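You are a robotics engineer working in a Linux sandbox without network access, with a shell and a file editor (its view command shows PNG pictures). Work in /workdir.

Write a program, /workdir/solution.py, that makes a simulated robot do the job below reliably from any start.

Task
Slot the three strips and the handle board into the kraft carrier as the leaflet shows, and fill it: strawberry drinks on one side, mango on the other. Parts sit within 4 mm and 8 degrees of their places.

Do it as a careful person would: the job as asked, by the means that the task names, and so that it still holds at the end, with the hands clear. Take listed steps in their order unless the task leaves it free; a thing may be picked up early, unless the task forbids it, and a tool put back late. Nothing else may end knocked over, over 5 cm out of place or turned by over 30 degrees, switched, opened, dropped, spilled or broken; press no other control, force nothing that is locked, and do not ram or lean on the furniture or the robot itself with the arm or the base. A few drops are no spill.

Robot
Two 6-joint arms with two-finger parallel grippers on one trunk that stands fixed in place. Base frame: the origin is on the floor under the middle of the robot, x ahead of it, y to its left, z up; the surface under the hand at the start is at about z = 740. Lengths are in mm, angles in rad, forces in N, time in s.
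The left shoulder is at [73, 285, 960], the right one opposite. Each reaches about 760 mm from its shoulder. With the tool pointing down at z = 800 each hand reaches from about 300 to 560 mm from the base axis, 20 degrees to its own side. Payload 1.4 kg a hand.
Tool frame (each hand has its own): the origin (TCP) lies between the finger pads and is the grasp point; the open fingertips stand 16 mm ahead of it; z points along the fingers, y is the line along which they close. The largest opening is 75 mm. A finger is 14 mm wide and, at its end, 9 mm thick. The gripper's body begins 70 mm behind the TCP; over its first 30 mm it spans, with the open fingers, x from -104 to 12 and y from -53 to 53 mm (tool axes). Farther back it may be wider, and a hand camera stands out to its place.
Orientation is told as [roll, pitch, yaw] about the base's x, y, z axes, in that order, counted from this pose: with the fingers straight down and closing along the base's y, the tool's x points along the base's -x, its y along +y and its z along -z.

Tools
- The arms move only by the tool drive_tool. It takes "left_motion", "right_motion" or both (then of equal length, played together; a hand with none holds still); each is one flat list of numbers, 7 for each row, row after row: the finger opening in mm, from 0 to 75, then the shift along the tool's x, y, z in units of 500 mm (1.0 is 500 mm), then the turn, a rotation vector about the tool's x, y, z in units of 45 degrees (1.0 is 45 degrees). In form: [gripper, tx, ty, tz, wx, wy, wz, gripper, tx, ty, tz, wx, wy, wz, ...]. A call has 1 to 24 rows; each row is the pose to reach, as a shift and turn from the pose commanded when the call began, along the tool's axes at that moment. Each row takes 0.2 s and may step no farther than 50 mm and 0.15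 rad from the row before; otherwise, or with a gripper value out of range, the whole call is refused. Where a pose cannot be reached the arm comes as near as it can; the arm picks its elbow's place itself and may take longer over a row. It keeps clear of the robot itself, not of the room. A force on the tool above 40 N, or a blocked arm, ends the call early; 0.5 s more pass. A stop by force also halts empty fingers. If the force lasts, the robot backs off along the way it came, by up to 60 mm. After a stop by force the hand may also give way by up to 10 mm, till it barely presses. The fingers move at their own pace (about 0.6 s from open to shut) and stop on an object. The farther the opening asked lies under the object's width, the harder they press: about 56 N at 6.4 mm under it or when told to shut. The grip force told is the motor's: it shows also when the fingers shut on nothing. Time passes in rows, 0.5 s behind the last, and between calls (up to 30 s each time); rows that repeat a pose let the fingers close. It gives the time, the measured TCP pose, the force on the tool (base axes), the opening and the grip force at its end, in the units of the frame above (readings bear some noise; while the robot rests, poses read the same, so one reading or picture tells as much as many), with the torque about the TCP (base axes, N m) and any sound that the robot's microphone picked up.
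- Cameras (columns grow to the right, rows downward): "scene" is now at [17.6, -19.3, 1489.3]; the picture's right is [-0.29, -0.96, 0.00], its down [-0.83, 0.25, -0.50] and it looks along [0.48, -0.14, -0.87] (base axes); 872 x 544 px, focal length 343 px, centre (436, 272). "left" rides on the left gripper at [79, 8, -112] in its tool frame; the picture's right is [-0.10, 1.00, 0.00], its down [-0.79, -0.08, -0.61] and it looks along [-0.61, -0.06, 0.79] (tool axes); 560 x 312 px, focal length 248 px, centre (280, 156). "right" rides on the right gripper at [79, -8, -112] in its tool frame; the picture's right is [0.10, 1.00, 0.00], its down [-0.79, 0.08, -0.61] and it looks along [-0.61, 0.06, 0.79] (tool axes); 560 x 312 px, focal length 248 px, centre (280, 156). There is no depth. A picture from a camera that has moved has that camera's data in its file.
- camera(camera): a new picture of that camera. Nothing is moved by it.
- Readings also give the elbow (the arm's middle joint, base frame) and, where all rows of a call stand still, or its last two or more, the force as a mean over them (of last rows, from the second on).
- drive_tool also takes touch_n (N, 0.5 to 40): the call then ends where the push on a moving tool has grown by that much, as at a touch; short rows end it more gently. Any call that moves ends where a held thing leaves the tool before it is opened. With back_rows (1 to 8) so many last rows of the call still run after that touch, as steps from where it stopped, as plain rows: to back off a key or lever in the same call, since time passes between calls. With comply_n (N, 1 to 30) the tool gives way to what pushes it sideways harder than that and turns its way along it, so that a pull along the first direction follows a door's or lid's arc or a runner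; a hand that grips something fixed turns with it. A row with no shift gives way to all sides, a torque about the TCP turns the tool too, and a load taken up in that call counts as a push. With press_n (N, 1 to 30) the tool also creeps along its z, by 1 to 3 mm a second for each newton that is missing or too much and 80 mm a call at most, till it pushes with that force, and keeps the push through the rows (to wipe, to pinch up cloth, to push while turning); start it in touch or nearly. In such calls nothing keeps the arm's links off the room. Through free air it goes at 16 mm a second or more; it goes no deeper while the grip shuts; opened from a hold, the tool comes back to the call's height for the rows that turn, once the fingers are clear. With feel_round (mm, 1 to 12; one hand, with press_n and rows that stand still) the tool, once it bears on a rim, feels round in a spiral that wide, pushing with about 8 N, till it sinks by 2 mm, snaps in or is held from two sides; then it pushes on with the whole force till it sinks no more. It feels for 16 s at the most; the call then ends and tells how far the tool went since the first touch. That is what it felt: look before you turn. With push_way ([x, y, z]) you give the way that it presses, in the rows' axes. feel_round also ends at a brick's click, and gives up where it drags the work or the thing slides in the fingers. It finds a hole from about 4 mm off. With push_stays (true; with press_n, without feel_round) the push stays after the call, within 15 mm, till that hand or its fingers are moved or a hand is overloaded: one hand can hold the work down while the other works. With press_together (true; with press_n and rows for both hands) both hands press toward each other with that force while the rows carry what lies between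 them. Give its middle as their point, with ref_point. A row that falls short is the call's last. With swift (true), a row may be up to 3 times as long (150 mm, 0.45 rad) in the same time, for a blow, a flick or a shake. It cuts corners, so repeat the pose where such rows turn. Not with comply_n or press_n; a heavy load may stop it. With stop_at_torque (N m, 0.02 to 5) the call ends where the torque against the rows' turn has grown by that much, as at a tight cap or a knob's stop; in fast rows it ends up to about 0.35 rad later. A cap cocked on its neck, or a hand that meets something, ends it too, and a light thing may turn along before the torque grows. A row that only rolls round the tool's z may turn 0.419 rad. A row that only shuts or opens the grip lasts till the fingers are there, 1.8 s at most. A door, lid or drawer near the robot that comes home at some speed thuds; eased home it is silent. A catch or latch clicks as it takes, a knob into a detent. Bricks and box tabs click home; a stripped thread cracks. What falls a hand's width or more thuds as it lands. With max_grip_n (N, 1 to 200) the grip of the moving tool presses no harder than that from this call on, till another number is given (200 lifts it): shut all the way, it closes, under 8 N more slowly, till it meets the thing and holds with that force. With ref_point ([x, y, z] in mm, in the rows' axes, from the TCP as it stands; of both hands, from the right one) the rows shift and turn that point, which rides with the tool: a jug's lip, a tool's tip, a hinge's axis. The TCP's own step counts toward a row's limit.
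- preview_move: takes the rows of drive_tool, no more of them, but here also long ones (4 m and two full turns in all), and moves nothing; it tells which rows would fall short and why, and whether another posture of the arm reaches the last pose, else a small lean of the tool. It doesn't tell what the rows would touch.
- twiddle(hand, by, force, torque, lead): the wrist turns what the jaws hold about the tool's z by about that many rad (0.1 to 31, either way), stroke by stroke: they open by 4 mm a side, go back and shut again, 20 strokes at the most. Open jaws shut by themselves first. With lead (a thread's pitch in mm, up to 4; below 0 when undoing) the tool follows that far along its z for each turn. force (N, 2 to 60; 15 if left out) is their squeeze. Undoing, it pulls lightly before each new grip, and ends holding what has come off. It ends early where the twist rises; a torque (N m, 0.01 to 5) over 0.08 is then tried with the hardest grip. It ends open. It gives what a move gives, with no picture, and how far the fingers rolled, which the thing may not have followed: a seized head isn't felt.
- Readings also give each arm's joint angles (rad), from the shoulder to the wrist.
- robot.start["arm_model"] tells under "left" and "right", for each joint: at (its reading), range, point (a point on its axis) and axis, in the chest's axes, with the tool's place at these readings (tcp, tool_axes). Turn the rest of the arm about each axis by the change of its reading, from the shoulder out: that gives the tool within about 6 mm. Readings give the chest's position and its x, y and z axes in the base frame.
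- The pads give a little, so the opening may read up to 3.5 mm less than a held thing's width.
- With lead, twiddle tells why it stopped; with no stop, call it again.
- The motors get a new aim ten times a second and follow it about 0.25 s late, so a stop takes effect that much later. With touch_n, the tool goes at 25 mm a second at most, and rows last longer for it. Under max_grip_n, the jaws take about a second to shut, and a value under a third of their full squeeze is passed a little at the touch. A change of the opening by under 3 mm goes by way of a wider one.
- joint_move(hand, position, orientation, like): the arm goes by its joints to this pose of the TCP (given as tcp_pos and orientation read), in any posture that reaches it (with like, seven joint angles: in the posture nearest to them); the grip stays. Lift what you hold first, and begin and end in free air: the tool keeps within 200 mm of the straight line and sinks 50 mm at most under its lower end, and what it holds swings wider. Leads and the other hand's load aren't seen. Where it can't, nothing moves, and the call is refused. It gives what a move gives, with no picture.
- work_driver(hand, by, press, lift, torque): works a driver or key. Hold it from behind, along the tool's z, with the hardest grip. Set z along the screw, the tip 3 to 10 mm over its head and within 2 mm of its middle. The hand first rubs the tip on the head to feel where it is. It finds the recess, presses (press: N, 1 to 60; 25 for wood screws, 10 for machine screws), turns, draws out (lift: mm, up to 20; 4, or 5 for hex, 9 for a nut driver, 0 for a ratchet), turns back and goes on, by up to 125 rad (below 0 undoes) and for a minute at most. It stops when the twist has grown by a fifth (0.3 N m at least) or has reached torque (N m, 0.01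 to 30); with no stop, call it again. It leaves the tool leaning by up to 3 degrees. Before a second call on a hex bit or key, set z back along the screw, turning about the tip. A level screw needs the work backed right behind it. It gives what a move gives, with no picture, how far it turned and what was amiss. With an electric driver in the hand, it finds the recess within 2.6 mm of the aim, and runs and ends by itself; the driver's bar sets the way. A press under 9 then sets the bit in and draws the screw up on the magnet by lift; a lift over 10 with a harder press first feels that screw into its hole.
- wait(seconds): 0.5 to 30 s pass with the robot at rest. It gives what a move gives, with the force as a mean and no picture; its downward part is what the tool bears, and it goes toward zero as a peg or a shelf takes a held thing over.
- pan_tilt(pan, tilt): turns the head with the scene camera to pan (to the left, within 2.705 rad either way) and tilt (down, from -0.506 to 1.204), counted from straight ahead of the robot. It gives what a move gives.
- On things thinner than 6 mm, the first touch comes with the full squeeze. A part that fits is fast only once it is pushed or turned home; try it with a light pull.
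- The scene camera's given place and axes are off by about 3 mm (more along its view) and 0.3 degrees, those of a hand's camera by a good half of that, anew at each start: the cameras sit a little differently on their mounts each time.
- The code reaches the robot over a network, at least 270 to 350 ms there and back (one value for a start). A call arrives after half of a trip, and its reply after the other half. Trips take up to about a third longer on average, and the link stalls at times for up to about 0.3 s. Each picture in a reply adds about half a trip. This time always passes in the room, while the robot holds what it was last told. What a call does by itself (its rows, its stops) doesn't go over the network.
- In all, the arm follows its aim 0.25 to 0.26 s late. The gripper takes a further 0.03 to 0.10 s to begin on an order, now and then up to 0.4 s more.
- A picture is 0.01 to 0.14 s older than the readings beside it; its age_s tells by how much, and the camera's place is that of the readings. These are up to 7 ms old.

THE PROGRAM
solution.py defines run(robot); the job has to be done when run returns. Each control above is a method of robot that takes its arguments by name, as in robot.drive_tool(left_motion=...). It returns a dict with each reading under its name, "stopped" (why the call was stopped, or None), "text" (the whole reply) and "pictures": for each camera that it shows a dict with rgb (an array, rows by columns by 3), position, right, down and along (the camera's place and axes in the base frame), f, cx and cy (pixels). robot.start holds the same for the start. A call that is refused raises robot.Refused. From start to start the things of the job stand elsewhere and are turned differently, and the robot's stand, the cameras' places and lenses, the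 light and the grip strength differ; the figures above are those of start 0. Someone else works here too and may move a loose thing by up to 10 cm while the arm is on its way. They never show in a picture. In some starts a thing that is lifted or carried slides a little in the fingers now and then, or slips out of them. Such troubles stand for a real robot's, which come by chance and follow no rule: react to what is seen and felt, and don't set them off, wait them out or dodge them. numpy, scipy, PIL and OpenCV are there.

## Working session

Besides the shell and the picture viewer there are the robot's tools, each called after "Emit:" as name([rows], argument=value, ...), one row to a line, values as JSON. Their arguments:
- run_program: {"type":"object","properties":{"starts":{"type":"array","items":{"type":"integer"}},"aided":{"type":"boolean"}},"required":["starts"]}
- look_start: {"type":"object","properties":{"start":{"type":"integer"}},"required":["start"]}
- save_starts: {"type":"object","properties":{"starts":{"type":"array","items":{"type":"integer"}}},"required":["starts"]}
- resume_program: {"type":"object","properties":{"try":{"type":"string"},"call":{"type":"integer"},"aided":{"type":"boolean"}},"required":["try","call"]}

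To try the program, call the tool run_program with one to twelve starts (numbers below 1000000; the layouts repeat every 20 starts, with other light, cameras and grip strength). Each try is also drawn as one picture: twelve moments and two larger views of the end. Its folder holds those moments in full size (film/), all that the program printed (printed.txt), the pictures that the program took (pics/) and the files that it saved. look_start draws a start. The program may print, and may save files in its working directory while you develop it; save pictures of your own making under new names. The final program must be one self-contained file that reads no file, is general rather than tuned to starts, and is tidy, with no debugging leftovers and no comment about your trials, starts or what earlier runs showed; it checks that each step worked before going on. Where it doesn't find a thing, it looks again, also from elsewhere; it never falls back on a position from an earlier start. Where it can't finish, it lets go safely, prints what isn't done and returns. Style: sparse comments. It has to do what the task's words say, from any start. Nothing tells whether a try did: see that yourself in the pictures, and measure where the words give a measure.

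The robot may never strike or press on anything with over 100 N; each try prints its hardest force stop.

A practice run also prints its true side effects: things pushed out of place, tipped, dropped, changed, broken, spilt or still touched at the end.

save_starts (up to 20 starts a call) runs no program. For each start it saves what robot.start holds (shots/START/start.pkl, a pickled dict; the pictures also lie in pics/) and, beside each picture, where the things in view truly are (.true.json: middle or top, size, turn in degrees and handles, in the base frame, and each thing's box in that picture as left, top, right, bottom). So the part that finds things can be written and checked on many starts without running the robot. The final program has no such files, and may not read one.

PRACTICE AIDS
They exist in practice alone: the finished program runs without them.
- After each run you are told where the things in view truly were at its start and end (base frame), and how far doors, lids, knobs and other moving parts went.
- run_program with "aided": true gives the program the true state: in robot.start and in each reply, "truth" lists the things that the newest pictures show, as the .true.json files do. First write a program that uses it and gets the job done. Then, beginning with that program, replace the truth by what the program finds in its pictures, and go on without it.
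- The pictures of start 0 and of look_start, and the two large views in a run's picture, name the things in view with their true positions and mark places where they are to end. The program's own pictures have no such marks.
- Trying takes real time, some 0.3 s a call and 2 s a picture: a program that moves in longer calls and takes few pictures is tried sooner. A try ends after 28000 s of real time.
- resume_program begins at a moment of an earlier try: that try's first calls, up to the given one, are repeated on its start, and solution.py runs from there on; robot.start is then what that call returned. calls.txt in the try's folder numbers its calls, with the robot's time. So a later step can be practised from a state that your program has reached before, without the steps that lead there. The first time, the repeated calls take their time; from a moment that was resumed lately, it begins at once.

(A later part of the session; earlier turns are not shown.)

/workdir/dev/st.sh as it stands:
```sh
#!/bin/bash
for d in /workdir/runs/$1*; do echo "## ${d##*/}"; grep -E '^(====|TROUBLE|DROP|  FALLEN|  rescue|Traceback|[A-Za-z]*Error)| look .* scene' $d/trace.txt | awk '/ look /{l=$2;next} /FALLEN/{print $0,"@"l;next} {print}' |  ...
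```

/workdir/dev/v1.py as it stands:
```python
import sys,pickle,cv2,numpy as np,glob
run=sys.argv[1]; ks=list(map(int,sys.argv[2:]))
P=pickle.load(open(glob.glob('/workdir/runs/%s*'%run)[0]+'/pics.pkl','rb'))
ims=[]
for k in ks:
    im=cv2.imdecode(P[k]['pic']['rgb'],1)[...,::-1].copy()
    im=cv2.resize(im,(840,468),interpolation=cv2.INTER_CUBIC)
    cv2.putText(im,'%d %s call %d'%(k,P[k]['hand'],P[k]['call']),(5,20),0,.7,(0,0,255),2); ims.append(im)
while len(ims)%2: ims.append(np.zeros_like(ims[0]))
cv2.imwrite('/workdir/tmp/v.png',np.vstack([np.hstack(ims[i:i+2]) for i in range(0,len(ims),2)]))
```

```bash
cd /workdir; dev/st.sh 059 | sed -e 's/PICK strip0.*INSERT board .; //' | cut -c1-330
```

```text
## 059_start260
PICK s0 r; INSERT s0 r; DUMP [ 38.1 -24.4 67. ] [-0.1 0. 1. ]
TROUBLE dumped
 FALLEN BOTTLE strawberry 1 [372.9 -51.6 820.7] axis [0. 1. 0.3] 0.82/42 truth off 7 cpu 2 @52
 FALLEN BOTTLE strawberry 2 [375.6 -59.4 814.4] axis [ 0. -1. -0.3] 0.57/83 truth off 12 cpu 4 @52
 rescue -20.7 right [-13. 4.3 82.7]
PICK s0 r; ONCARRIER [-26.6 -21.2 87.4] [ 1. -0. -0.3] aside -7.5
TROUBLE the fingers missed a part
 FALLEN BOTTLE strawberry 1 [375.8 -46.3 818.6] axis [0. 0.8 0.6] 0.80/48 truth off 6 cpu 2 @56
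 FALLEN BOTTLE strawberry 2 [376.1 -46.1 818. ] axis [0. 0.8 0.6] 0.84/67 truth off 7 cpu 4 @56
 rescue -15.4 right [-7.7 10.8 85.3]
PICK s0 r; ONCARRIER [ 38.8 -24.1 53.6] [-0.8 0. 0.6] aside 7.5
TROUBLE the fingers missed a part
 FALLEN BOTTLE strawberry 1 [365.4 -46.9 818.9] axis [0.4 0.9 0.1] 0.87/36 truth off 7 cpu 2 @62
 FALLEN BOTTLE strawberry 2 [367.1 -45.5 817.7] axis [0.3 0.9 0.2] 0.83/81 truth off 8 cpu 4 @62
 rescue -6.3 left [ 3.6 3.8 22.2]
PICK s0 l; ONCARRIER [ 40.4 -45.3 70.1] [-0.9 0.4 0.2] aside 0.0
TROUBLE a card has left its slot
 FALLEN BOARD card 1 [397.4 -43.3 799.1] axis [0. 0. 1.] 0.69/59 truth off 7 cpu 2 @66
 FALLEN BOARD card 2 [396.4 -43.5 800.5] axis [ 0. -0. 1.] 0.72/141 truth off 6 cpu 6 @66
 rescue -4.0 left [ 2.7 3.4 19.4]
PICK s0 l; ONCARRIER [ 40.6 -44.7 70. ] [-0.9 0.4 0.2] aside -0.0
ASIDE s0 left
TROUBLE there is no spot to put a part down on
ASIDE s0 left
TROUBLE there is no spot to put a part down on
ASIDE s0 left
TROUBLE there is no spot to put a part down on

## 059_start262
PICK s3 r; INSERT s3 r; DUMP [ 4.3 -23.9 67. ] [0.2 0. 1. ]
TROUBLE dumped
 FALLEN BOTTLE strawberry 1 [403.5 31.9 820.4] axis [ 0.1 -0.9 0.5] 0.84/48 truth off 4 cpu 2 @45
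 FALLEN BOTTLE strawberry 2 [406.2 32.5 817. ] axis [ 0.1 -0.9 0.5] 0.78/69 truth off 3 cpu 4 @45
 rescue 14.8 right [ 0.4 0.8 90.4]
PICK s3 r; ONCARRIER [ 0.7 -20.3 58. ] [0.9 0. 0.5] aside 0.0
INSERT s3 r; PICK s1 l; INSERT s1 l; PICK s2 r; INSERT s2 r; PICK s0 l; INSERT s0 l; PICK m3 r; INSERT m3 r; DUMP [-2.6 24.2 67. ] [0.4 0. 0.9]
TROUBLE dumped
 FALLEN BOTTLE mango 1 [447.8 49.2 786.6] axis [ 0. -0. 1.] 0.68/15 truth off 34 cpu 2 @81
 FALLEN BOTTLE mango 2 [450.3 39.6 816.7] axis [-0.1 1. -0.3] 0.44/96 truth off 8 cpu 4 @81
 FALLEN BOTTLE mango 3 [450.2 34.1 817.3] axis [ 0.1 -1. 0.3] 0.68/64 truth off 3 cpu 6 @81
 FALLEN BOTTLE mango 4 [449.7 33.7 816.9] axis [ 0.1 -1. 0.3] 0.85/71 truth off 3 cpu 7 @81
 rescue 12.5 right [ 1.4 9.2 88.5]
PICK m3 r; ONCARRIER [-2. 23.7 65.5] [1. 0. 0.3] aside 0.0
INSERT m3 r; PICK m0 l; INSERT m0 l; 
## 059_start263
TROUBLE a thing is not where it was
INSERT board l; PICK s2 l; INSERT s2 l; DUMP [-44.5 -23. 67. ] [0.2 0. 1. ]
TROUBLE dumped
 FALLEN BOTTLE strawberry 1 [290.7 49.1 813.8] axis [ 0. -1. 0.3] 0.88/57 truth off 10 cpu 2 @55
 FALLEN BOTTLE strawberry 2 [290.1 49.6 817.5] axis [ 0. -1. 0.3] 0.82/76 truth off 9 cpu 4 @55
 rescue -15.9 right [-7.9 4. 91. ]
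PICK s2 r; ONCARRIER [-46.2 -21.7 66. ] [ 1. -0. 0.3] aside 7.5
TROUBLE the hand does not get to a part
 rescue -15.8 left [-8.3 10. 86.2]
PICK s2 l; ONCARRIER [-45.5 -21.8 64.9] [ 1. -0. 0.3] aside -7.5
INSERT s2 l; PICK s3 l; INSERT s3 l; PICK s1 r; INSERT s1 r; PICK s0 r; TROUBLE a part slipped out of the fingers
PICK s0 r; INSERT s0 r; PICK m0 l; INSERT m0 l; DUMP [ 0.1 22.8 67. ] [0.1 0. 1. ]
TROUBLE dumped
 FALLEN BOTTLE mango 1 [315. 193.1 773.7] axis [ 1. -0. 0.1] 0.44/50 truth off 187 cpu 1 @101
 FALLEN BOTTLE mango 2 [335.8 8.7 819.6] axis [-0. -0.9 0.4] 0.65/54 truth off 9 cpu 3 @101
 FALLEN BOTTLE mango 3 [335.9 9.1 815.6] axis [ 0. -1. 0.3] 0.77/77 truth off 8 cpu 6 @101
 rescue 10.9 right [ 0.9 0.7 90.5]
PICK m0 r; ONCARRIER [-2.4 20.5 63.3] [1. 0. 0.3] aside 0.0
INSERT m0 r; PICK m2 r; INSERT m2 r; 
## 059_start265
PICK s3 r; INSERT s3 r; DUMP [ 43.1 -23.5 67. ] [-0.2 0. 1. ]
TROUBLE dumped
 FALLEN BOTTLE strawberry 1 [396.3 -86.5 825.3] axis [-0.1 0.9 0.3] 0.86/56 truth off 10 cpu 2 @52
 FALLEN BOTTLE strawberry 2 [402.2 -87.8 816. ] axis [-0. 0.9 0.3] 0.89/78 truth off 9 cpu 4 @52
 rescue -16.2 right [ 8.6 10.6 83.2]
PICK s3 r; ONCARRIER [ 44.8 -22.6 63.2] [-1. 0. 0.3] aside 7.5
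INSERT s3 r; PICK s0 r; INSERT s0 r; PICK s1 r; INSERT s1 r; PICK s2 r; INSERT s2 r; PICK m1 r; INSERT m1 r; DUMP [-4.1 22.9 67. ] [0.2 0. 1. ]
TROUBLE dumped
 FALLEN BOTTLE mango 1 [ 487.6 -387.6 823. ] axis [-0.1 0.1 1. ] 0.67/69 truth off 49 cpu 2 @87
 FALLEN BOTTLE mango 2 [ 446.4 -120.5 821.2] axis [-0. -0.8 0.6] 0.00/0 truth off 10 cpu 4 @87
 FALLEN BOTTLE mango 3 [ 448.4 -119.8 816.5] axis [ 0.1 -0.9 0.5] 0.93/21 truth off 10 cpu 7 @87
 FALLEN BOTTLE mango 4 [ 447.4 -118.5 816.9] axis [ 0.1 -0.9 0.5] 0.80/65 truth off 10 cpu 6 @87
 rescue 14.5 right [ 4.6 6.6 89.4]
PICK m1 r; ONCARRIER [ 1.6 20.1 56.5] [0.9 0. 0.5] aside 0.0
INSERT m1 r; PICK m0 r; INSERT m0 r; 
## 059_start268
PICK s1 l; INSERT s1 l; DUMP [ -3.9 -24.1 67. ] [-0.1 0. 1. ]
TROUBLE dumped
 FALLEN BOTTLE strawberry 1 [434.7 57.1 818.3] axis [0.1 0.8 0.6] 0.74/41 truth off 10 cpu 1 @66
 FALLEN BOTTLE strawberry 2 [435.3 56.6 816.7] axis [0.2 0.8 0.5] 0.87/88 truth off 10 cpu 4 @66
 rescue 15.1 left [ 3.6 9.1 87.8]
PICK s1 l; ONCARRIER [ -2.7 -23.8 55.5] [-0.9 -0. 0.5] aside 0.0
INSERT s1 l; PICK s0 r; INSERT s0 r; PICK s3 l; INSERT s3 l; PICK s2 l; INSERT s2 l; PICK m0 r; INSERT m0 r; DUMP [-40.4 22.9 67. ] [0.4 0. 0.9]
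TROUBLE dumped
PICK m1 r; INSERT m1 r; DUMP [ 0.2 24. 67. ] [0.2 0. 1. ]
TROUBLE dumped
 FALLEN BOTTLE mango 1 [ 451.8 -186.8 760.1] axis [ 0.2 1. -0.1] 0.89/28 truth off 10 cpu 1 @107
 FALLEN BOTTLE mango 2 [ 451.7 -185.1 758.7] axis [ 0.2 1. -0. ] 0.90/77 truth off 9 cpu 3 @107
 FALLEN BOTTLE mango 1 [519. -61.3 818.4] axis [ 0.1 -0. 1. ] 0.74/47 truth off 44 cpu 2 @107
 FALLEN BOTTLE mango 2 [518.5 -62.5 818.4] axis [ 0.1 -0. 1. ] 0.23/94 truth off 45 cpu 4 @107
 FALLEN BOTTLE mango 3 [ 427.3 -178.1 801.3] axis [ 0. -1. -0.2] 0.00/0 truth off 46 cpu 5 @107
 FALLEN BOTTLE mango 4 [469.3 39.4 820.7] axis [-0.1 -0.9 0.5] 0.69/40 truth off 8 cpu 8 @107
 FALLEN BOTTLE mango 5 [472.8 40.1 817.6] axis [-0.1 -0.9 0.5] 0.84/59 truth off 10 cpu 7 @107
 rescue -91.8 right [ 1. 5.2 90.2]
PICK m2 r; INSERT m2 r;  rescue -17.2 right [ 8.3 5.8 90.6]
PICK m1 r; ONCARRIER [-42.6 20.5 55.9] [ 0.9 -0. 0.5] aside -7.5
TROUBLE the hand does not get to a part
 rescue -92.4 left [ 1.3 6. 90. ]
PICK m3 r; INSERT m3 r; 
## 059_start271
PICK s0 l; INSERT s0 l; DUMP [-42. -23.2 67. ] [0.2 0. 1. ]
TROUBLE dumped
 FALLEN BOTTLE strawberry 1 [380. -9.8 821. ] axis [ 0.1 -1. 0.2] 0.82/49 truth off 8 cpu 2 @45
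 FALLEN BOTTLE strawberry 2 [381.9 -8.8 817.2] axis [ 0. -1. 0.3] 0.64/75 truth off 8 cpu 4 @45
 rescue -92.7 right [-1.7 9.5 88. ]
PICK s3 r; INSERT s3 r;  rescue -17.1 left [-10.4 9. 83.1]
PICK s0 l; ONCARRIER [-46.9 -20.9 67. ] [1. 0. 0.3] aside -7.5
TROUBLE the hand does not get to a part
 rescue -25.4 left [-10.8 8.4 82.7]
PICK s0 l; ONCARRIER [-46.9 -20.8 67. ] [1. 0. 0.3] aside -7.5
TROUBLE a card has left its slot
 FALLEN BOARD card 1 [403.8 -14.3 798.8] axis [ 0. -0. 1.] 0.79/52 truth off 6 cpu 2 @61
 FALLEN BOARD card 2 [403.7 -15.5 801.2] axis [ 0. -0. 1.] 0.69/181 truth off 6 cpu 5 @61
PICK board l; INSERT board l;  rescue -17.4 right [-10. 5.8 89.2]
PICK s0 r; ONCARRIER [-46.4 -21. 66.8] [1. 0. 0.3] aside 7.5
TROUBLE a part has turned in the fingers
INSERT s0 r; PICK s1 r; INSERT s1 r; PICK s2 r; INSERT s2 r; PICK m2 r; INSERT m2 r; DUMP [-39.8 22.9 67. ] [0.4 0. 0.9]
TROUBLE dumped
 FALLEN BOTTLE mango 1 [ 535. -541.5 774.8] axis [0.7 0.6 0.4] 0.45/52 truth off 275 cpu 2 @100
 FALLEN BOTTLE mango 2 [420.8 8.3 786.2] axis [ 0. -0. 1.] 0.00/0 truth off 36 cpu 4 @100
 FALLEN BOTTLE mango 3 [420.4 6.9 787.1] axis [0. 0. 1.] 0.47/26 truth off 35 cpu 5 @100
 FALLEN BOTTLE mango 4 [421.6 -4.2 816.8] axis [ 0. -1. 0.3] 0.69/87 truth off 9 cpu 6 @100
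 FALLEN BOTTLE mango 5 [421.1 -3.1 816.6] axis [ 0. -1. 0.3] 0.71/80 truth off 9 cpu 8 @100
 rescue -17.9 right [10.7 4.4 89.2]
PICK m2 r; ONCARRIER [-48.8 21.5 66.1] [ 1. -0. 0.3] aside -7.5
INSERT m2 r; PICK m3 r; INSERT m3 r; 
## 059_start272
PICK s3 r; INSERT s3 r; DUMP [ -3.1 -24.9 67. ] [0.2 0. 1. ]
TROUBLE dumped
 FALLEN BOTTLE strawberry 1 [ 237.1 -148.2 814.4] axis [ 0. -1. -0.3] 0.94/41 truth off 4 cpu 1 @49
 FALLEN BOTTLE strawberry 2 [ 237. -148.6 812.6] axis [ 0. -1. -0.3] 0.83/84 truth off 2 cpu 4 @49
 rescue -9.9 right [-2.5 7.5 52.8]
PICK s3 r; ONCARRIER [ 25. -24.4 85.3] [ 1. -0. -0.3] aside 0.0
ASIDE s3 right
PICK s2 r; INSERT s2 r; PICK s0 r; INSERT s0 r; PICK s1 l; INSERT s1 l;  rescue 4.9 right [-0.8 2.4 51.6]
PICK s3 r; ASIDE s3 right
PICK s3 l; INSERT s3 l; PICK m2 r; INSERT m2 r; DUMP [-3.1 24.5 67. ] [0.1 0. 1. ]
TROUBLE dumped
 FALLEN BOTTLE mango 1 [ 288.9 -147.3 812.2] axis [ 0. -1. -0.3] 0.91/33 truth off 2 cpu 1 @96
 FALLEN BOTTLE mango 2 [ 288.6 -147.2 811.9] axis [ 0. -1. -0.3] 0.85/67 truth off 2 cpu 4 @96
 rescue -11.0 right [-3.2 7.5 55.5]
PICK m2 r; ONCARRIER [24.4 26.7 84.4] [ 1. -0. -0.3] aside 0.0
ASIDE m2 right
PICK m1 r; INSERT m1 r; PICK m0 r; INSERT m0 r; 
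## 059_start274
PICK s2 r; INSERT s2 r; DUMP [-39.6 -24.9 67. ] [0.3 0. 1. ]
TROUBLE dumped
PICK s3 r; INSERT s3 r; DUMP [ 4.9 -23. 67. ] [-0.3 0. 1. ]
TROUBLE dumped
PICK s2 r; TROUBLE a thing is not where it was
 FALLEN BOTTLE strawberry 1 [ 220. -129.6 761. ] axis [-1. 0. -0.1] 0.90/38 truth off 9 cpu 1 @57
 FALLEN BOTTLE strawberry 2 [ 219.6 -129. 760.6] axis [-1. 0. -0.] 0.91/82 truth off 9 cpu 4 @57
PICK s0 r; INSERT s0 r; TROUBLE a thing is not where it was
INSERT s0 r; PICK s2 r; TROUBLE a thing is not where it was
PICK s2 r; TROUBLE a thing is not where it was
 FALLEN BOTTLE strawberry 1 [ 318.3 -116. 819.9] axis [-0. -0.8 0.7] 0.87/49 truth off 10 cpu 2 @75
 FALLEN BOTTLE strawberry 2 [ 318.8 -115.8 818.2] axis [-0.1 -0.8 0.6] 0.88/89 truth off 9 cpu 5 @75
 rescue -91.9 right [-0. 0.6 89.4]
PICK s1 r; INSERT s1 r;  rescue -93.0 left [-0.1 3. 90. ]
 rescue -93.0 left [-0.2 7.6 89.6]
 rescue -13.8 left [-2.7 7.1 13. ]
PICK s3 l; ASIDE s3 left
 rescue -93.0 left [-0.1 3.2 90.1]
 rescue -93.0 left [-0.1 2.2 89.7]
 rescue -1.6 left [-1.5 4.5 36.4]
PICK s3 l; ASIDE s3 left
 rescue -93.0 left [-0.2 9.4 88.4]
 rescue -93.0 left [-0.2 8.8 89. ]
PICK m1 r; INSERT m1 r; DUMP [-1.4 23. 67. ] [0.3 0. 1. ]
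TROUBLE dumped
 FALLEN BOTTLE mango 1 [ 358.5 -148. 787.8] axis [ 0. -0. 1.] 0.69/19 truth off 32 cpu 2 @100
 FALLEN BOTTLE mango 2 [ 357.4 -165.5 818.4] axis [-0. -1. 0.3] 0.66/75 truth off 12 cpu 3 @100
 FALLEN BOTTLE mango 3 [ 358.8 -165.3 817.2] axis [-0.1 -0.9 0.3] 0.88/75 truth off 10 cpu 6 @100
 rescue -92.5 right [-0.4 9.6 88.2]
 rescue 12.4 right [ 9.5 -0.4 88.3]
PICK m1 r; ONCARRIER [-0.3 25.7 64.4] [ 1. -0. 0.3] aside 0.0
INSERT m1 r; TROUBLE a thing is not where it was
INSERT m1 r; TROUBLE a thing is not where it was
INSERT m1 r;  rescue -93.0 left [-0.2 9. 88.8]
 rescue -20.8 left [-12.1 6.5 82.5]
PICK s2 l; ONCARRIER [-36.9 -19.4 51.1] [0.8 0. 0.6] aside -7.5
TROUBLE a part has turned in the fingers
ASIDE s2 left
 rescue 13.6 left [-4.9 8.5 87.8]
PICK s2 l; INSERT s2 l; PICK m0 r; INSERT m0 r; PICK m2 r; INSERT m2 r; 
```

```bash
cd /workdir && awk '/DUMP/,0' runs/059_start260/trace.txt | cut -c1-170 | grep -vE '^     (m[0-9]|s[1-3]|rack|stand|strip)' | head -120
```

```text
==== DUMP [ 38.1 -24.4  67. ] [-0.1  0.   1. ]
  jaws right 38.8 -> 39.2
  slide right [377.7 -78.5 932.7] err [0.1 0.9 1.9] 0.6° F [0.2, -0.9, -1.2] w 39.2
  jaws right 0 -> 0.1
TROUBLE dumped
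CHECKPOINT 179 cpu 83
  jaws left 14.0 -> 14.0
  jaws right 0.0 -> 0.1
  jaws right 36.8 -> 36.7
 travel right [ 235. -410.  985.] yaw -23 tilt 6 miss 3.1
 look 52 scene call 185
     carrier ok 0.67/162 [-0.45 0.27 -0.07 | 0.0 -0.0 -0.2]
  FALLEN BOTTLE strawberry 1 [372.9 -51.6 820.7] axis [0.  1.  0.3] 0.82/42 truth off 7 cpu 2
 look 53 right call 187
     locate ok 0.61/535 [0.07 -0.07 -0.14 | 0.0 0.1 -0.0]
     board none 0.61/107 
     carrier none 0.53/305 
  FALLEN BOTTLE strawberry 2 [375.6 -59.4 814.4] axis [ 0.  -1.  -0.3] 0.57/83 truth off 12 cpu 4
     s0 ok 0.59/83 0.60/83 [-0.93 0.99 1.15 | -0.1 -1.2 -0.0]
CHECKPOINT 187 cpu 94
  rescue -20.7 right [-13.    4.3  82.7]
==== PICK s0 right span 24.8 at [-13.    4.3  82.7] z [ 0.1  0.4 -0.9] y [ 1.  -0.1  0.1]
==== ONCARRIER [-26.6 -21.2  87.4] [ 1.  -0.  -0.3] aside -7.5
 travel right [ 359.8 -102.2  868.1] yaw -93 tilt -27 miss 1.7
 look 54 right call 190
     locate ok 0.66/544 [-0.57 -0.09 0.01 | 0.1 -0.1 -0.1]
     board ok 0.76/92 0.78/89 [-0.52 1.19 0.46 | 0.1 0.0 -0.1]
     carrier ok 0.62/336 0.62/336 [-0.02 0.55 -1.12 | 0.0 -0.1 -0.1]
     s0 none 0.43/81 0.55/88 
  slide right [ 364.1 -102.2  829.4] err [ 0.5 -0.4  0.4] 0.1° F [1.6, 0.6, 0.6] w 41.9
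 look 55 right call 192
     board ok 0.78/92 0.78/92 [-0.26 0.06 0.12 | 0.0 0.0 0.1]
     carrier ok 0.65/334 0.65/333 [-0.16 0.29 -0.23 | 0.1 -0.1 -0.1]
     s0 ok 0.55/75 0.64/74 0.63/74 [0.86 -0.48 -1.47 | 2.4 3.2 -0.0]
  slide right [ 367.3 -100.7  810.5] err [-0.8  0.3  0.8] 0.1° F [-0.9, -0.5, 0.5] w 41.9
  jaws right 0 -> 17.7
TROUBLE the fingers missed a part
CHECKPOINT 194 cpu 100
  jaws left 14.0 -> 14.0
  jaws right 0.0 -> 17.7
  jaws right 36.8 -> 36.6
  slide right [367.6 -99.7 882.7] err [ 1.6 -0.5  0.7] 0.2° F [-0.7, -0.5, -0.6] w 36.6
 travel right [ 235. -410.  985.] yaw -23 tilt 6 miss 3.5
 look 56 scene call 201
     carrier ok 0.65/161 [-5.08 1.70 0.24 | 0.0 0.1 0.0]
 look 57 right call 203
     locate ok 0.62/792 [-0.09 0.14 0.94 | -0.2 0.0 0.0]
     board ok 0.71/125 0.71/125 [0.17 -1.91 1.33 | -0.0 -0.0 0.5]
     carrier none 0.58/461 
 travel right [ 235. -410.  985.] yaw -23 tilt 6 miss 2.8
 look 58 left call 206
     locate ok 0.64/813 [0.17 -0.80 0.53 | 0.0 0.1 0.1]
     board ok 0.73/129 0.73/130 [-0.54 -0.36 0.53 | -0.1 -0.0 0.2]
     carrier none 0.60/442 
  FALLEN BOTTLE strawberry 1 [375.8 -46.3 818.6] axis [0.  0.8 0.6] 0.80/48 truth off 6 cpu 2
 travel left [235. 410. 985.] yaw 23 tilt 6 miss 1.8
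 look 59 right call 210
     locate ok 0.62/581 [-1.45 -1.16 -1.19 | 0.3 0.0 -0.4]
     board none 0.57/118 
     carrier none 0.57/276 
  FALLEN BOTTLE strawberry 2 [376.1 -46.1 818. ] axis [0.  0.8 0.6] 0.84/67 truth off 7 cpu 4
     s0 ok 0.84/67 0.84/67 [0.02 -0.04 -0.02 | 0.2 0.1 0.0]
CHECKPOINT 210 cpu 118
  rescue -15.4 right [-7.7 10.8 85.3]
==== PICK s0 right span 24.8 at [-7.7 10.8 85.3] z [ 0.   0.2 -1. ] y [-1.   0.1 -0. ]
==== ONCARRIER [ 38.8 -24.1  53.6] [-0.8  0.   0.6] aside 7.5
 travel right [368.6 -16.9 907. ] yaw 87 tilt 13 miss 1.3
 look 60 right call 212
     locate ok 0.62/394 [0.31 -0.21 -0.31 | 0.1 0.0 0.1]
     board ok 0.69/82 [0.10 -0.08 0.07 | -0.1 0.0 0.1]
     carrier ok 0.67/266 0.67/266 [0.06 0.28 0.16 | 0.1 0.1 -0.1]
     s0 ok 0.72/48 0.76/48 [-0.30 0.25 -0.20 | -1.0 -0.2 0.0]
  slide right [368.3 -17.5 868.2] err [-0.6  0.6  2.8] 0.4° F [0.4, 0.8, 0.8] w 41.9
  slide right [368.3 -17.5 868.2] err [0.6 0.2 0.4] 0.4° F [-2.2, -2.3, 0.0] w 41.9
 look 61 right call 215
     board ok 0.63/89 [0.02 0.11 -0.06 | -0.0 -0.0 0.1]
     carrier ok 0.66/272 0.67/270 [-0.02 0.29 0.06 | 0.1 0.0 -0.1]
     s0 ok 0.70/54 0.73/55 [-0.02 0.03 -0.00 | -0.3 0.0 0.0]
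  slide right [368.5 -17.6 852.3] err [-0.4  0.3  1.6] 0.4° F [0.3, 0.6, 1.2] w 41.9
  slide right [368.5 -17.6 852.3] err [-1.2  0.9 -0.3] 0.3° F [-1.0, -0.8, 0.0] w 41.9
  slide right [368.5 -17.6 852.3] err [ 0.9 -0.4 -0.3] 0.3° F [-1.9, -1.2, -0.7] w 41.9
  jaws right 0 -> 0.1
TROUBLE the fingers missed a part
CHECKPOINT 219 cpu 125
  jaws left 14.0 -> 14.0
  jaws right 0.0 -> 0.1
  jaws right 36.8 -> 37.0
  slide right [369.4 -18.5 921.3] err [2.5 1.4 1. ] 0.3° F [0.2, -0.1, -0.8] w 37.0
 travel right [ 235. -410.  985.] yaw -23 tilt 6 miss 0.7
 look 62 scene call 226
     carrier ok 0.66/161 [2.76 -1.38 0.01 | -0.1 -0.1 -0.1]
  FALLEN BOTTLE strawberry 1 [365.4 -46.9 818.9] axis [0.4 0.9 0.1] 0.87/36 truth off 7 cpu 2
 look 63 right call 228
     locate ok 0.59/734 [0.23 -0.08 0.16 | 0.0 -0.0 0.0]
     board FAIL 0.44/142 
     carrier FAIL 0.50/353 
  FALLEN BOTTLE strawberry 2 [367.1 -45.5 817.7] axis [0.3 0.9 0.2] 0.83/81 truth off 8 cpu 4
     s0 ok 0.83/81 0.83/81 [-0.08 -0.03 -0.03 | 0.1 -0.1 0.0]
CHECKPOINT 228 cpu 137
  rescue -6.3 left [ 3.6  3.8 22.2]
==== PICK s0 left span 38.4 at [ 3.6  3.8 22.2] z [ 0.2 -0.  -1. ] y [ 0.9 -0.4  0.2]
==== ONCARRIER [ 40.4 -45.3  70.1] [-0.9  0.4  0.2] aside 0.0
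 travel right [ 235. -410.  985.] yaw -23 tilt 6 miss 3.5
 travel left [347.8 -59.5 872.8] yaw -113 tilt -5 miss 6.1
 look 64 left call 232
     locate ok 0.61/612 [-0.12 0.07 0.42 | -0.0 -0.0 -0.0]
     board FAIL 0.27/100 
     carrier ok 0.55/309 0.55/309 [0.02 0.17 -0.39 | -0.2 -0.1 -0.5]
     s0 ok 0.85/86 [-0.34 0.09 0.42 | -0.1 -0.0 -0.0]
  slide left [355.5 -62.6 834.7] err [ 1.8 -1.4  2. ] 0.4° F [0.7, -0.7, 1.2] w 51.3
  slide left [355.5 -62.6 834.7] err [ 0.9 -0.6  0.5] 0.4° F [-0.4, 0.6, 0.1] w 51.3
 look 65 left call 235
     board FAIL 0.25/120 
     carrier ok 0.53/370 0.54/373 [-0.05 -0.36 0.24 | -0.1 0.0 -0.0]
TROUBLE a card has left its slot
CHECKPOINT 235 cpu 143
  jaws left 51.4 -> 51.3
  slide left [356.7 -62.9 904.5] err [-2.4 -0.5 -1.9] 0.2° F [-0.5, 2.0, 0.2] w 51.3
  jaws right 36.8 -> 37.0
 travel left [235. 410. 985.] yaw 23 tilt 6 miss 2.6
```

```bash
cd /workdir && python dev/v1.py 059_start260 54 55 56 60 61 65 66 69
```

```text
(no output)
```

View /workdir/tmp/v.png

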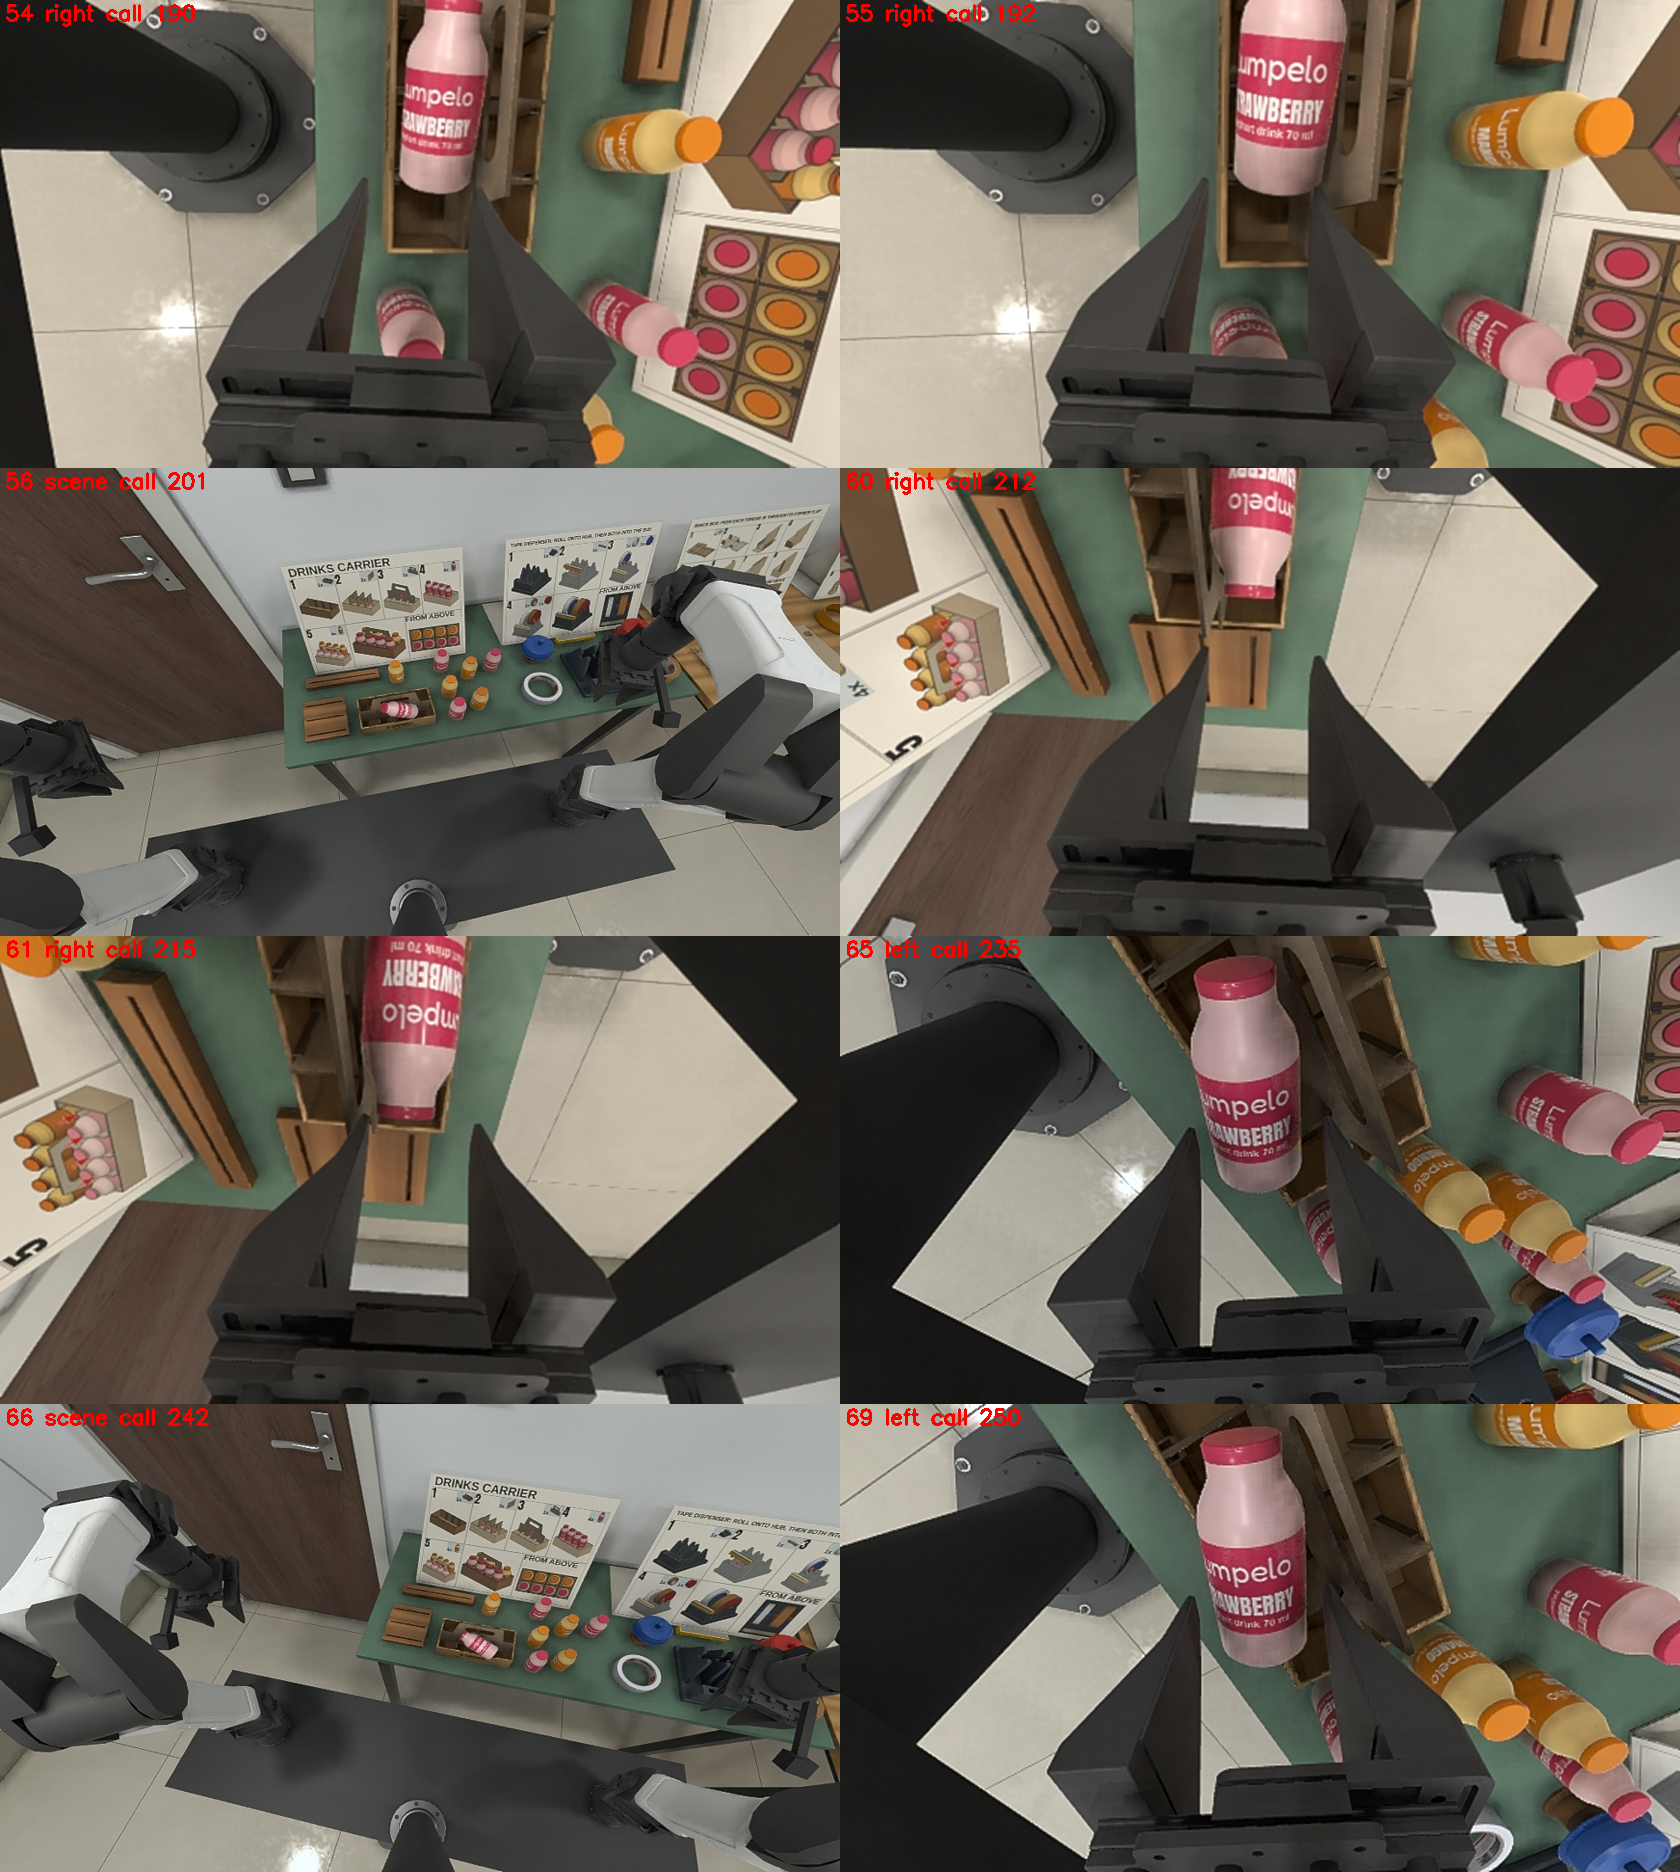

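```bash
cd /workdir && awk '/DUMP/,0' runs/059_start274/trace.txt | cut -c1-170 | grep -vE '^     (m[0-9]|rack|stand|strip)|jaws left|CHECKPOINT' | head -150
```

```text
==== DUMP [-39.6 -24.9  67. ] [0.3 0.  1. ]
  jaws right 38.8 -> 39.1
  slide right [280.9 -91.5 943.4] err [2.7 2.4 3.4] 1.1° F [-0.7, -0.7, -1.0] w 39.1
  jaws right 0 -> 0.0
TROUBLE dumped
  jaws right 0.0 -> 0.0
  jaws right 36.8 -> 36.9
 travel right [ 235. -410.  985.] yaw -23 tilt 6 miss 2.5
 look 45 scene call 161
     carrier ok 0.74/171 [0.54 0.11 0.06 | 0.0 0.0 0.2]
     s0 ok 0.84/69 [0.02 -0.04 0.04 | -0.0 -0.0 -0.0]
     s1 ok 0.81/62 [0.04 -0.05 -0.02 | -0.0 -0.0 -0.0]
     s3 ok 0.87/52 [0.02 0.02 0.03 | 0.0 -0.0 0.0]
     s2 ok 0.58/45 0.56/45 [0.64 -1.13 0.03 | 0.0 -0.0 0.0]
==== PICK s3 right span 24.8 at [-3.8 -2.1 90.2] z [ 0.3  0.2 -0.9] y [-0.5  0.9 -0. ]
 travel right [ 408.1 -110.7  885.2] yaw 29 tilt 21 miss 0.9
 look 46 right call 163
     locate ok 0.64/364 [0.00 -0.07 0.07 | 0.0 0.0 -0.0]
     s3 ok 0.89/67 [-0.14 0.42 -0.29 | 0.1 0.0 0.0]
     s1 ok 0.87/82 [0.07 0.36 0.13 | 0.0 -0.0 0.0]
  slide right [ 408.1 -110.7  846.2] err [-0.5  1.2  0.2] 0.2° F [0.3, 1.0, 0.5] w 42.0
 look 47 right call 165
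     s3 ok 0.83/90 [-0.23 0.48 -0.26 | 0.1 0.1 0.0]
     s1 ok 0.85/86 [-0.03 0.18 0.15 | 0.0 -0.0 0.0]
     s2 FAIL 0.25/76 
  slide right [ 408.1 -110.8  830.2] err [-0.4  0.4 -0.9] 0.3° F [1.6, 0.8, 0.8] w 42.0
  jaws right 0 -> 24.2
  slide right [ 407.4 -110.2  850.7] err [-0.7 -0.4 -2.7] 0.5° F [1.2, 0.1, -1.6] w 24.2
 look 48 right call 169
     s3 ok 0.88/72 0.88/71 [0.08 0.96 0.06 | -0.1 0.2 0.0]
==== INSERT s3 right
 look 49 right call 172
     locate ok 0.74/637 [-0.20 -0.58 0.53 | -0.0 -0.1 -0.1]
     board none 0.60/57 
     carrier ok 0.67/226 0.67/226 [0.00 -0.29 0.98 | 0.1 0.1 0.0]
     s3 ok 0.87/70 [0.01 0.02 0.02 | -0.0 0.0 -0.0]
  slide right [263.  -84.7 900.2] err [-2.1  1.8  0.2] 1.1° F [-1.0, -1.7, -0.3] w 24.1
  slide right [275.  -84.9 892.1] err [-0.9 -1.4  0.1] 0.2° F [-2.2, -1.4, -0.7] w 24.1
==== DUMP [  4.9 -23.   67. ] [-0.3  0.   1. ]
  jaws right 38.8 -> 39.1
  slide right [277.1 -84.7 943.4] err [ 0.1 -0.5  2.7] 0.3° F [0.4, -0.4, 0.0] w 39.1
  jaws right 0 -> 0.0
TROUBLE dumped
  jaws right 0.0 -> 0.0
  jaws right 36.8 -> 37.1
 travel right [ 235. -410.  985.] yaw -23 tilt 6 miss 4.4
 look 50 scene call 184
     carrier none 0.43/163 
     s0 ok 0.82/72 [0.01 -0.39 0.25 | -0.0 0.0 0.0]
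     s1 ok 0.85/49 [0.09 -0.40 -0.02 | -0.0 -0.0 -0.0]
     s2 ok 0.59/46 0.57/46 [0.55 -0.24 0.02 | 0.0 0.0 0.0]
     s3 ok 0.59/43 0.58/44 [6.12 0.97 0.00 | -0.0 -0.0 0.0]
 look 51 left call 186
 travel left [235. 410. 985.] yaw 23 tilt 6 miss 1.5
 look 52 right call 189
     carrier ok 0.61/330 0.61/330 [-16.18 0.27 0.18 | -0.5 0.3 0.0]
 look 53 right call 191
     locate ok 0.58/460 [-0.72 0.32 -0.36 | 0.0 -0.0 -0.4]
     board ok 0.64/98 [-0.18 0.54 0.87 | -0.6 0.1 -0.3]
     carrier none 0.64/349 
 travel right [ 235. -410.  985.] yaw -23 tilt 6 miss 2.1
 look 54 left call 195
     locate ok 0.55/555 [0.56 1.29 0.40 | -0.0 0.4 0.3]
     board ok 0.62/126 0.63/122 [-3.56 0.65 1.38 | -0.8 -0.1 -0.4]
     carrier none 0.57/390 
==== PICK s2 right span 24.8 at [-4.6 -3.2 90.1] z [ 0.4  0.3 -0.9] y [-0.6  0.8  0. ]
 travel left [235. 410. 985.] yaw 23 tilt 6 miss 2.3
 travel right [ 460.3 -267.8  885.1] yaw 35 tilt 28 miss 1.6
 look 55 right call 199
     locate ok 0.56/405 [0.72 0.01 0.21 | -0.0 0.1 0.1]
     s2 none 0.44/56 0.40/56 
     s1 ok 0.80/58 0.81/59 [1.68 -0.55 -2.10 | -0.2 -0.0 -0.2]
     s3 FAIL 0.26/77 
  slide right [ 460.1 -267.7  846.1] err [ 0.9 -0.8 -0.5] 0.5° F [0.9, -0.4, 0.8] w 41.9
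 look 56 right call 201
     s2 FAIL 0.29/70 0.43/59 
TROUBLE a thing is not where it was
  jaws right 41.8 -> 41.9
  slide right [ 460.8 -268.3  915.3] err [ 0.8  0.5 -1.1] 0.6° F [-0.8, -0.6, -1.6] w 41.9
 travel right [ 235. -410.  985.] yaw -23 tilt 6 miss 3.1
 look 57 scene call 207
     carrier ok 0.71/160 [-0.53 0.72 0.35 | -0.0 -0.0 0.0]
     s0 ok 0.77/71 [0.27 -0.39 0.25 | -0.0 -0.0 0.0]
     s1 ok 0.82/59 [0.36 -0.22 0.12 | 0.0 -0.1 -0.0]
     s2 ok 0.59/45 0.58/45 [0.81 -1.39 -0.00 | -0.0 0.0 -0.0]
  FALLEN BOTTLE strawberry 1 [ 220.  -129.6  761. ] axis [-1.   0.  -0.1] 0.90/38 truth off 9 cpu 1
 look 58 right call 210
     locate ok 0.61/443 [0.37 -0.29 -0.07 | 0.0 0.0 0.1]
     s1 ok 0.89/64 [-0.06 1.06 0.42 | 0.0 -0.1 0.2]
  FALLEN BOTTLE strawberry 2 [ 219.6 -129.   760.6] axis [-1.  0. -0.] 0.91/82 truth off 9 cpu 4
     s3 ok 0.91/82 0.91/82 [-0.04 -0.19 0.09 | -0.1 -0.0 -0.0]
==== PICK s0 right span 24.8 at [-2.  -0.3 89.6] z [ 0.1  0.  -1. ] y [-0.2  1.  -0. ]
 travel right [ 256.1 -269.3  884.6] yaw 9 tilt 7 miss 1.6
 look 59 right call 212
     locate ok 0.68/756 [0.15 -0.03 -0.14 | 0.1 0.2 0.0]
     s0 ok 0.82/75 [-0.15 -0.85 -0.04 | -0.1 0.0 0.0]
     board none 0.61/67 
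     carrier ok 0.66/247 [0.13 -0.03 0.08 | 0.0 0.0 -0.0]
     s2 FAIL 0.33/62 
     s3 ok 0.89/66 [0.98 -0.91 -0.78 | -0.0 0.2 0.1]
  slide right [ 255.8 -269.   845.7] err [-0.3 -0.7 -0.3] 0.5° F [-0.1, -0.3, -0.3] w 41.9
 look 60 right call 214
     s0 ok 0.82/80 [-0.50 -0.22 -0.23 | -0.0 0.1 -0.0]
     board FAIL 0.45/43 
     carrier none 0.63/204 
     s3 ok 0.88/85 [0.00 -0.52 -0.19 | 0.2 -0.1 0.0]
  slide right [ 255.8 -269.   829.7] err [ 0.3  0.1 -0. ] 0.3° F [-0.2, -0.3, 0.6] w 41.9
  jaws right 0 -> 23.3
  slide right [ 256.  -268.9  851.3] err [-0.3 -0.3 -0.3] 0.4° F [0.0, -0.6, -1.7] w 23.3
 look 61 right call 218
     s0 ok 0.90/66 0.90/64 [-0.25 0.45 -0.16 | 0.2 0.3 0.0]
==== INSERT s0 right
 look 62 right call 221
     locate ok 0.59/335 [0.57 -0.71 0.31 | 0.1 0.2 0.2]
     board FAIL 0.35/37 
     carrier FAIL 0.32/121 0.55/122 
TROUBLE a thing is not where it was
  jaws right 0.0 -> 23.5
  slide right [297.  -58.  973.9] err [0.2 1.2 1.7] 0.4° F [0.2, 0.2, -2.2] w 23.5
 travel right [ 368.6 -133.8  966.5] yaw 117 tilt 7 miss 3.6
 look 63 scene call 227
     carrier ok 0.68/166 0.69/167 [-1.84 4.23 0.41 | -0.1 -0.1 -1.1]
     s1 ok 0.80/52 [0.34 -0.85 0.14 | -0.0 -0.0 -0.0]
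     s3 ok 0.92/38 [0.23 0.17 0.09 | -0.0 0.0 0.0]
==== INSERT s0 right
 travel right [302.4 -53.6 906.8] yaw 118 tilt 7 miss 2.6
 look 64 right call 229
     locate ok 0.69/316 [0.27 -0.25 0.45 | 0.0 0.1 0.1]
     board none 0.51/36 
     carrier ok 0.54/123 0.54/124 [-0.21 0.26 -0.07 | 0.1 0.0 -0.3]
     s0 ok 0.87/64 [0.13 0.02 -0.06 | 0.0 -0.0 0.0]
  slide right [318.6 -54.8 898.8] err [ 0.2  1.5 -0.3] 0.3° F [-0.9, -0.6, -0.8] w 23.5
   unsure 0.67
  slide right [322.6 -55.1 892.8] err [-0.3  1.8  1.1] 0.5° F [0.2, 0.5, -0.2] w 23.5
  slide right [322.6 -55.1 892.8] err [-0.1  1.   1.3] 0.4° F [-0.6, -1.6, -2.1] w 23.5
  slide right [322.6 -55.1 892.8] err [0.5 0.9 1. ] 0.7° F [-1.5, 0.5, -0.9] w 23.5
  slide right [322.6 -55.1 892.8] err [0.7 1.2 1.1] 0.5° F [-0.3, -0.4, -1.4] w 23.5
 look 65 right call 235
     board ok 0.70/68 [-0.79 0.23 -0.59 | -0.4 0.0 0.3]
     carrier ok 0.58/193 0.59/192 [-0.51 -0.39 -0.97 | -0.2 0.0 0.1]
     s0 ok 0.84/57 [0.07 0.01 -0.06 | 0.0 -0.0 0.0]
   off [0.36 -2.67 61.33 | -0.8 0.0 -0.3]
  slide right [323.1 -54.9 892.8] err [0.5 0.4 0.7] 0.4° F [-1.7, -1.2, -1.1] w 23.5
 look 66 right call 237
     board ok 0.75/69 [0.12 0.06 -0.16 | -0.1 -0.0 -0.0]
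     carrier ok 0.61/191 0.60/193 [-0.02 -0.14 -0.16 | -0.1 0.0 -0.0]
     s0 ok 0.82/56 [0.05 0.01 -0.04 | 0.0 -0.0 -0.0]
   off [0.66 -2.29 59.75 | -0.5 -0.0 0.3]
  slide right [323.4 -54.8 892.8] err [0.4 0.5 0.6] 0.3° F [-0.4, 0.5, -0.5] w 23.5
 look 67 right call 239
```

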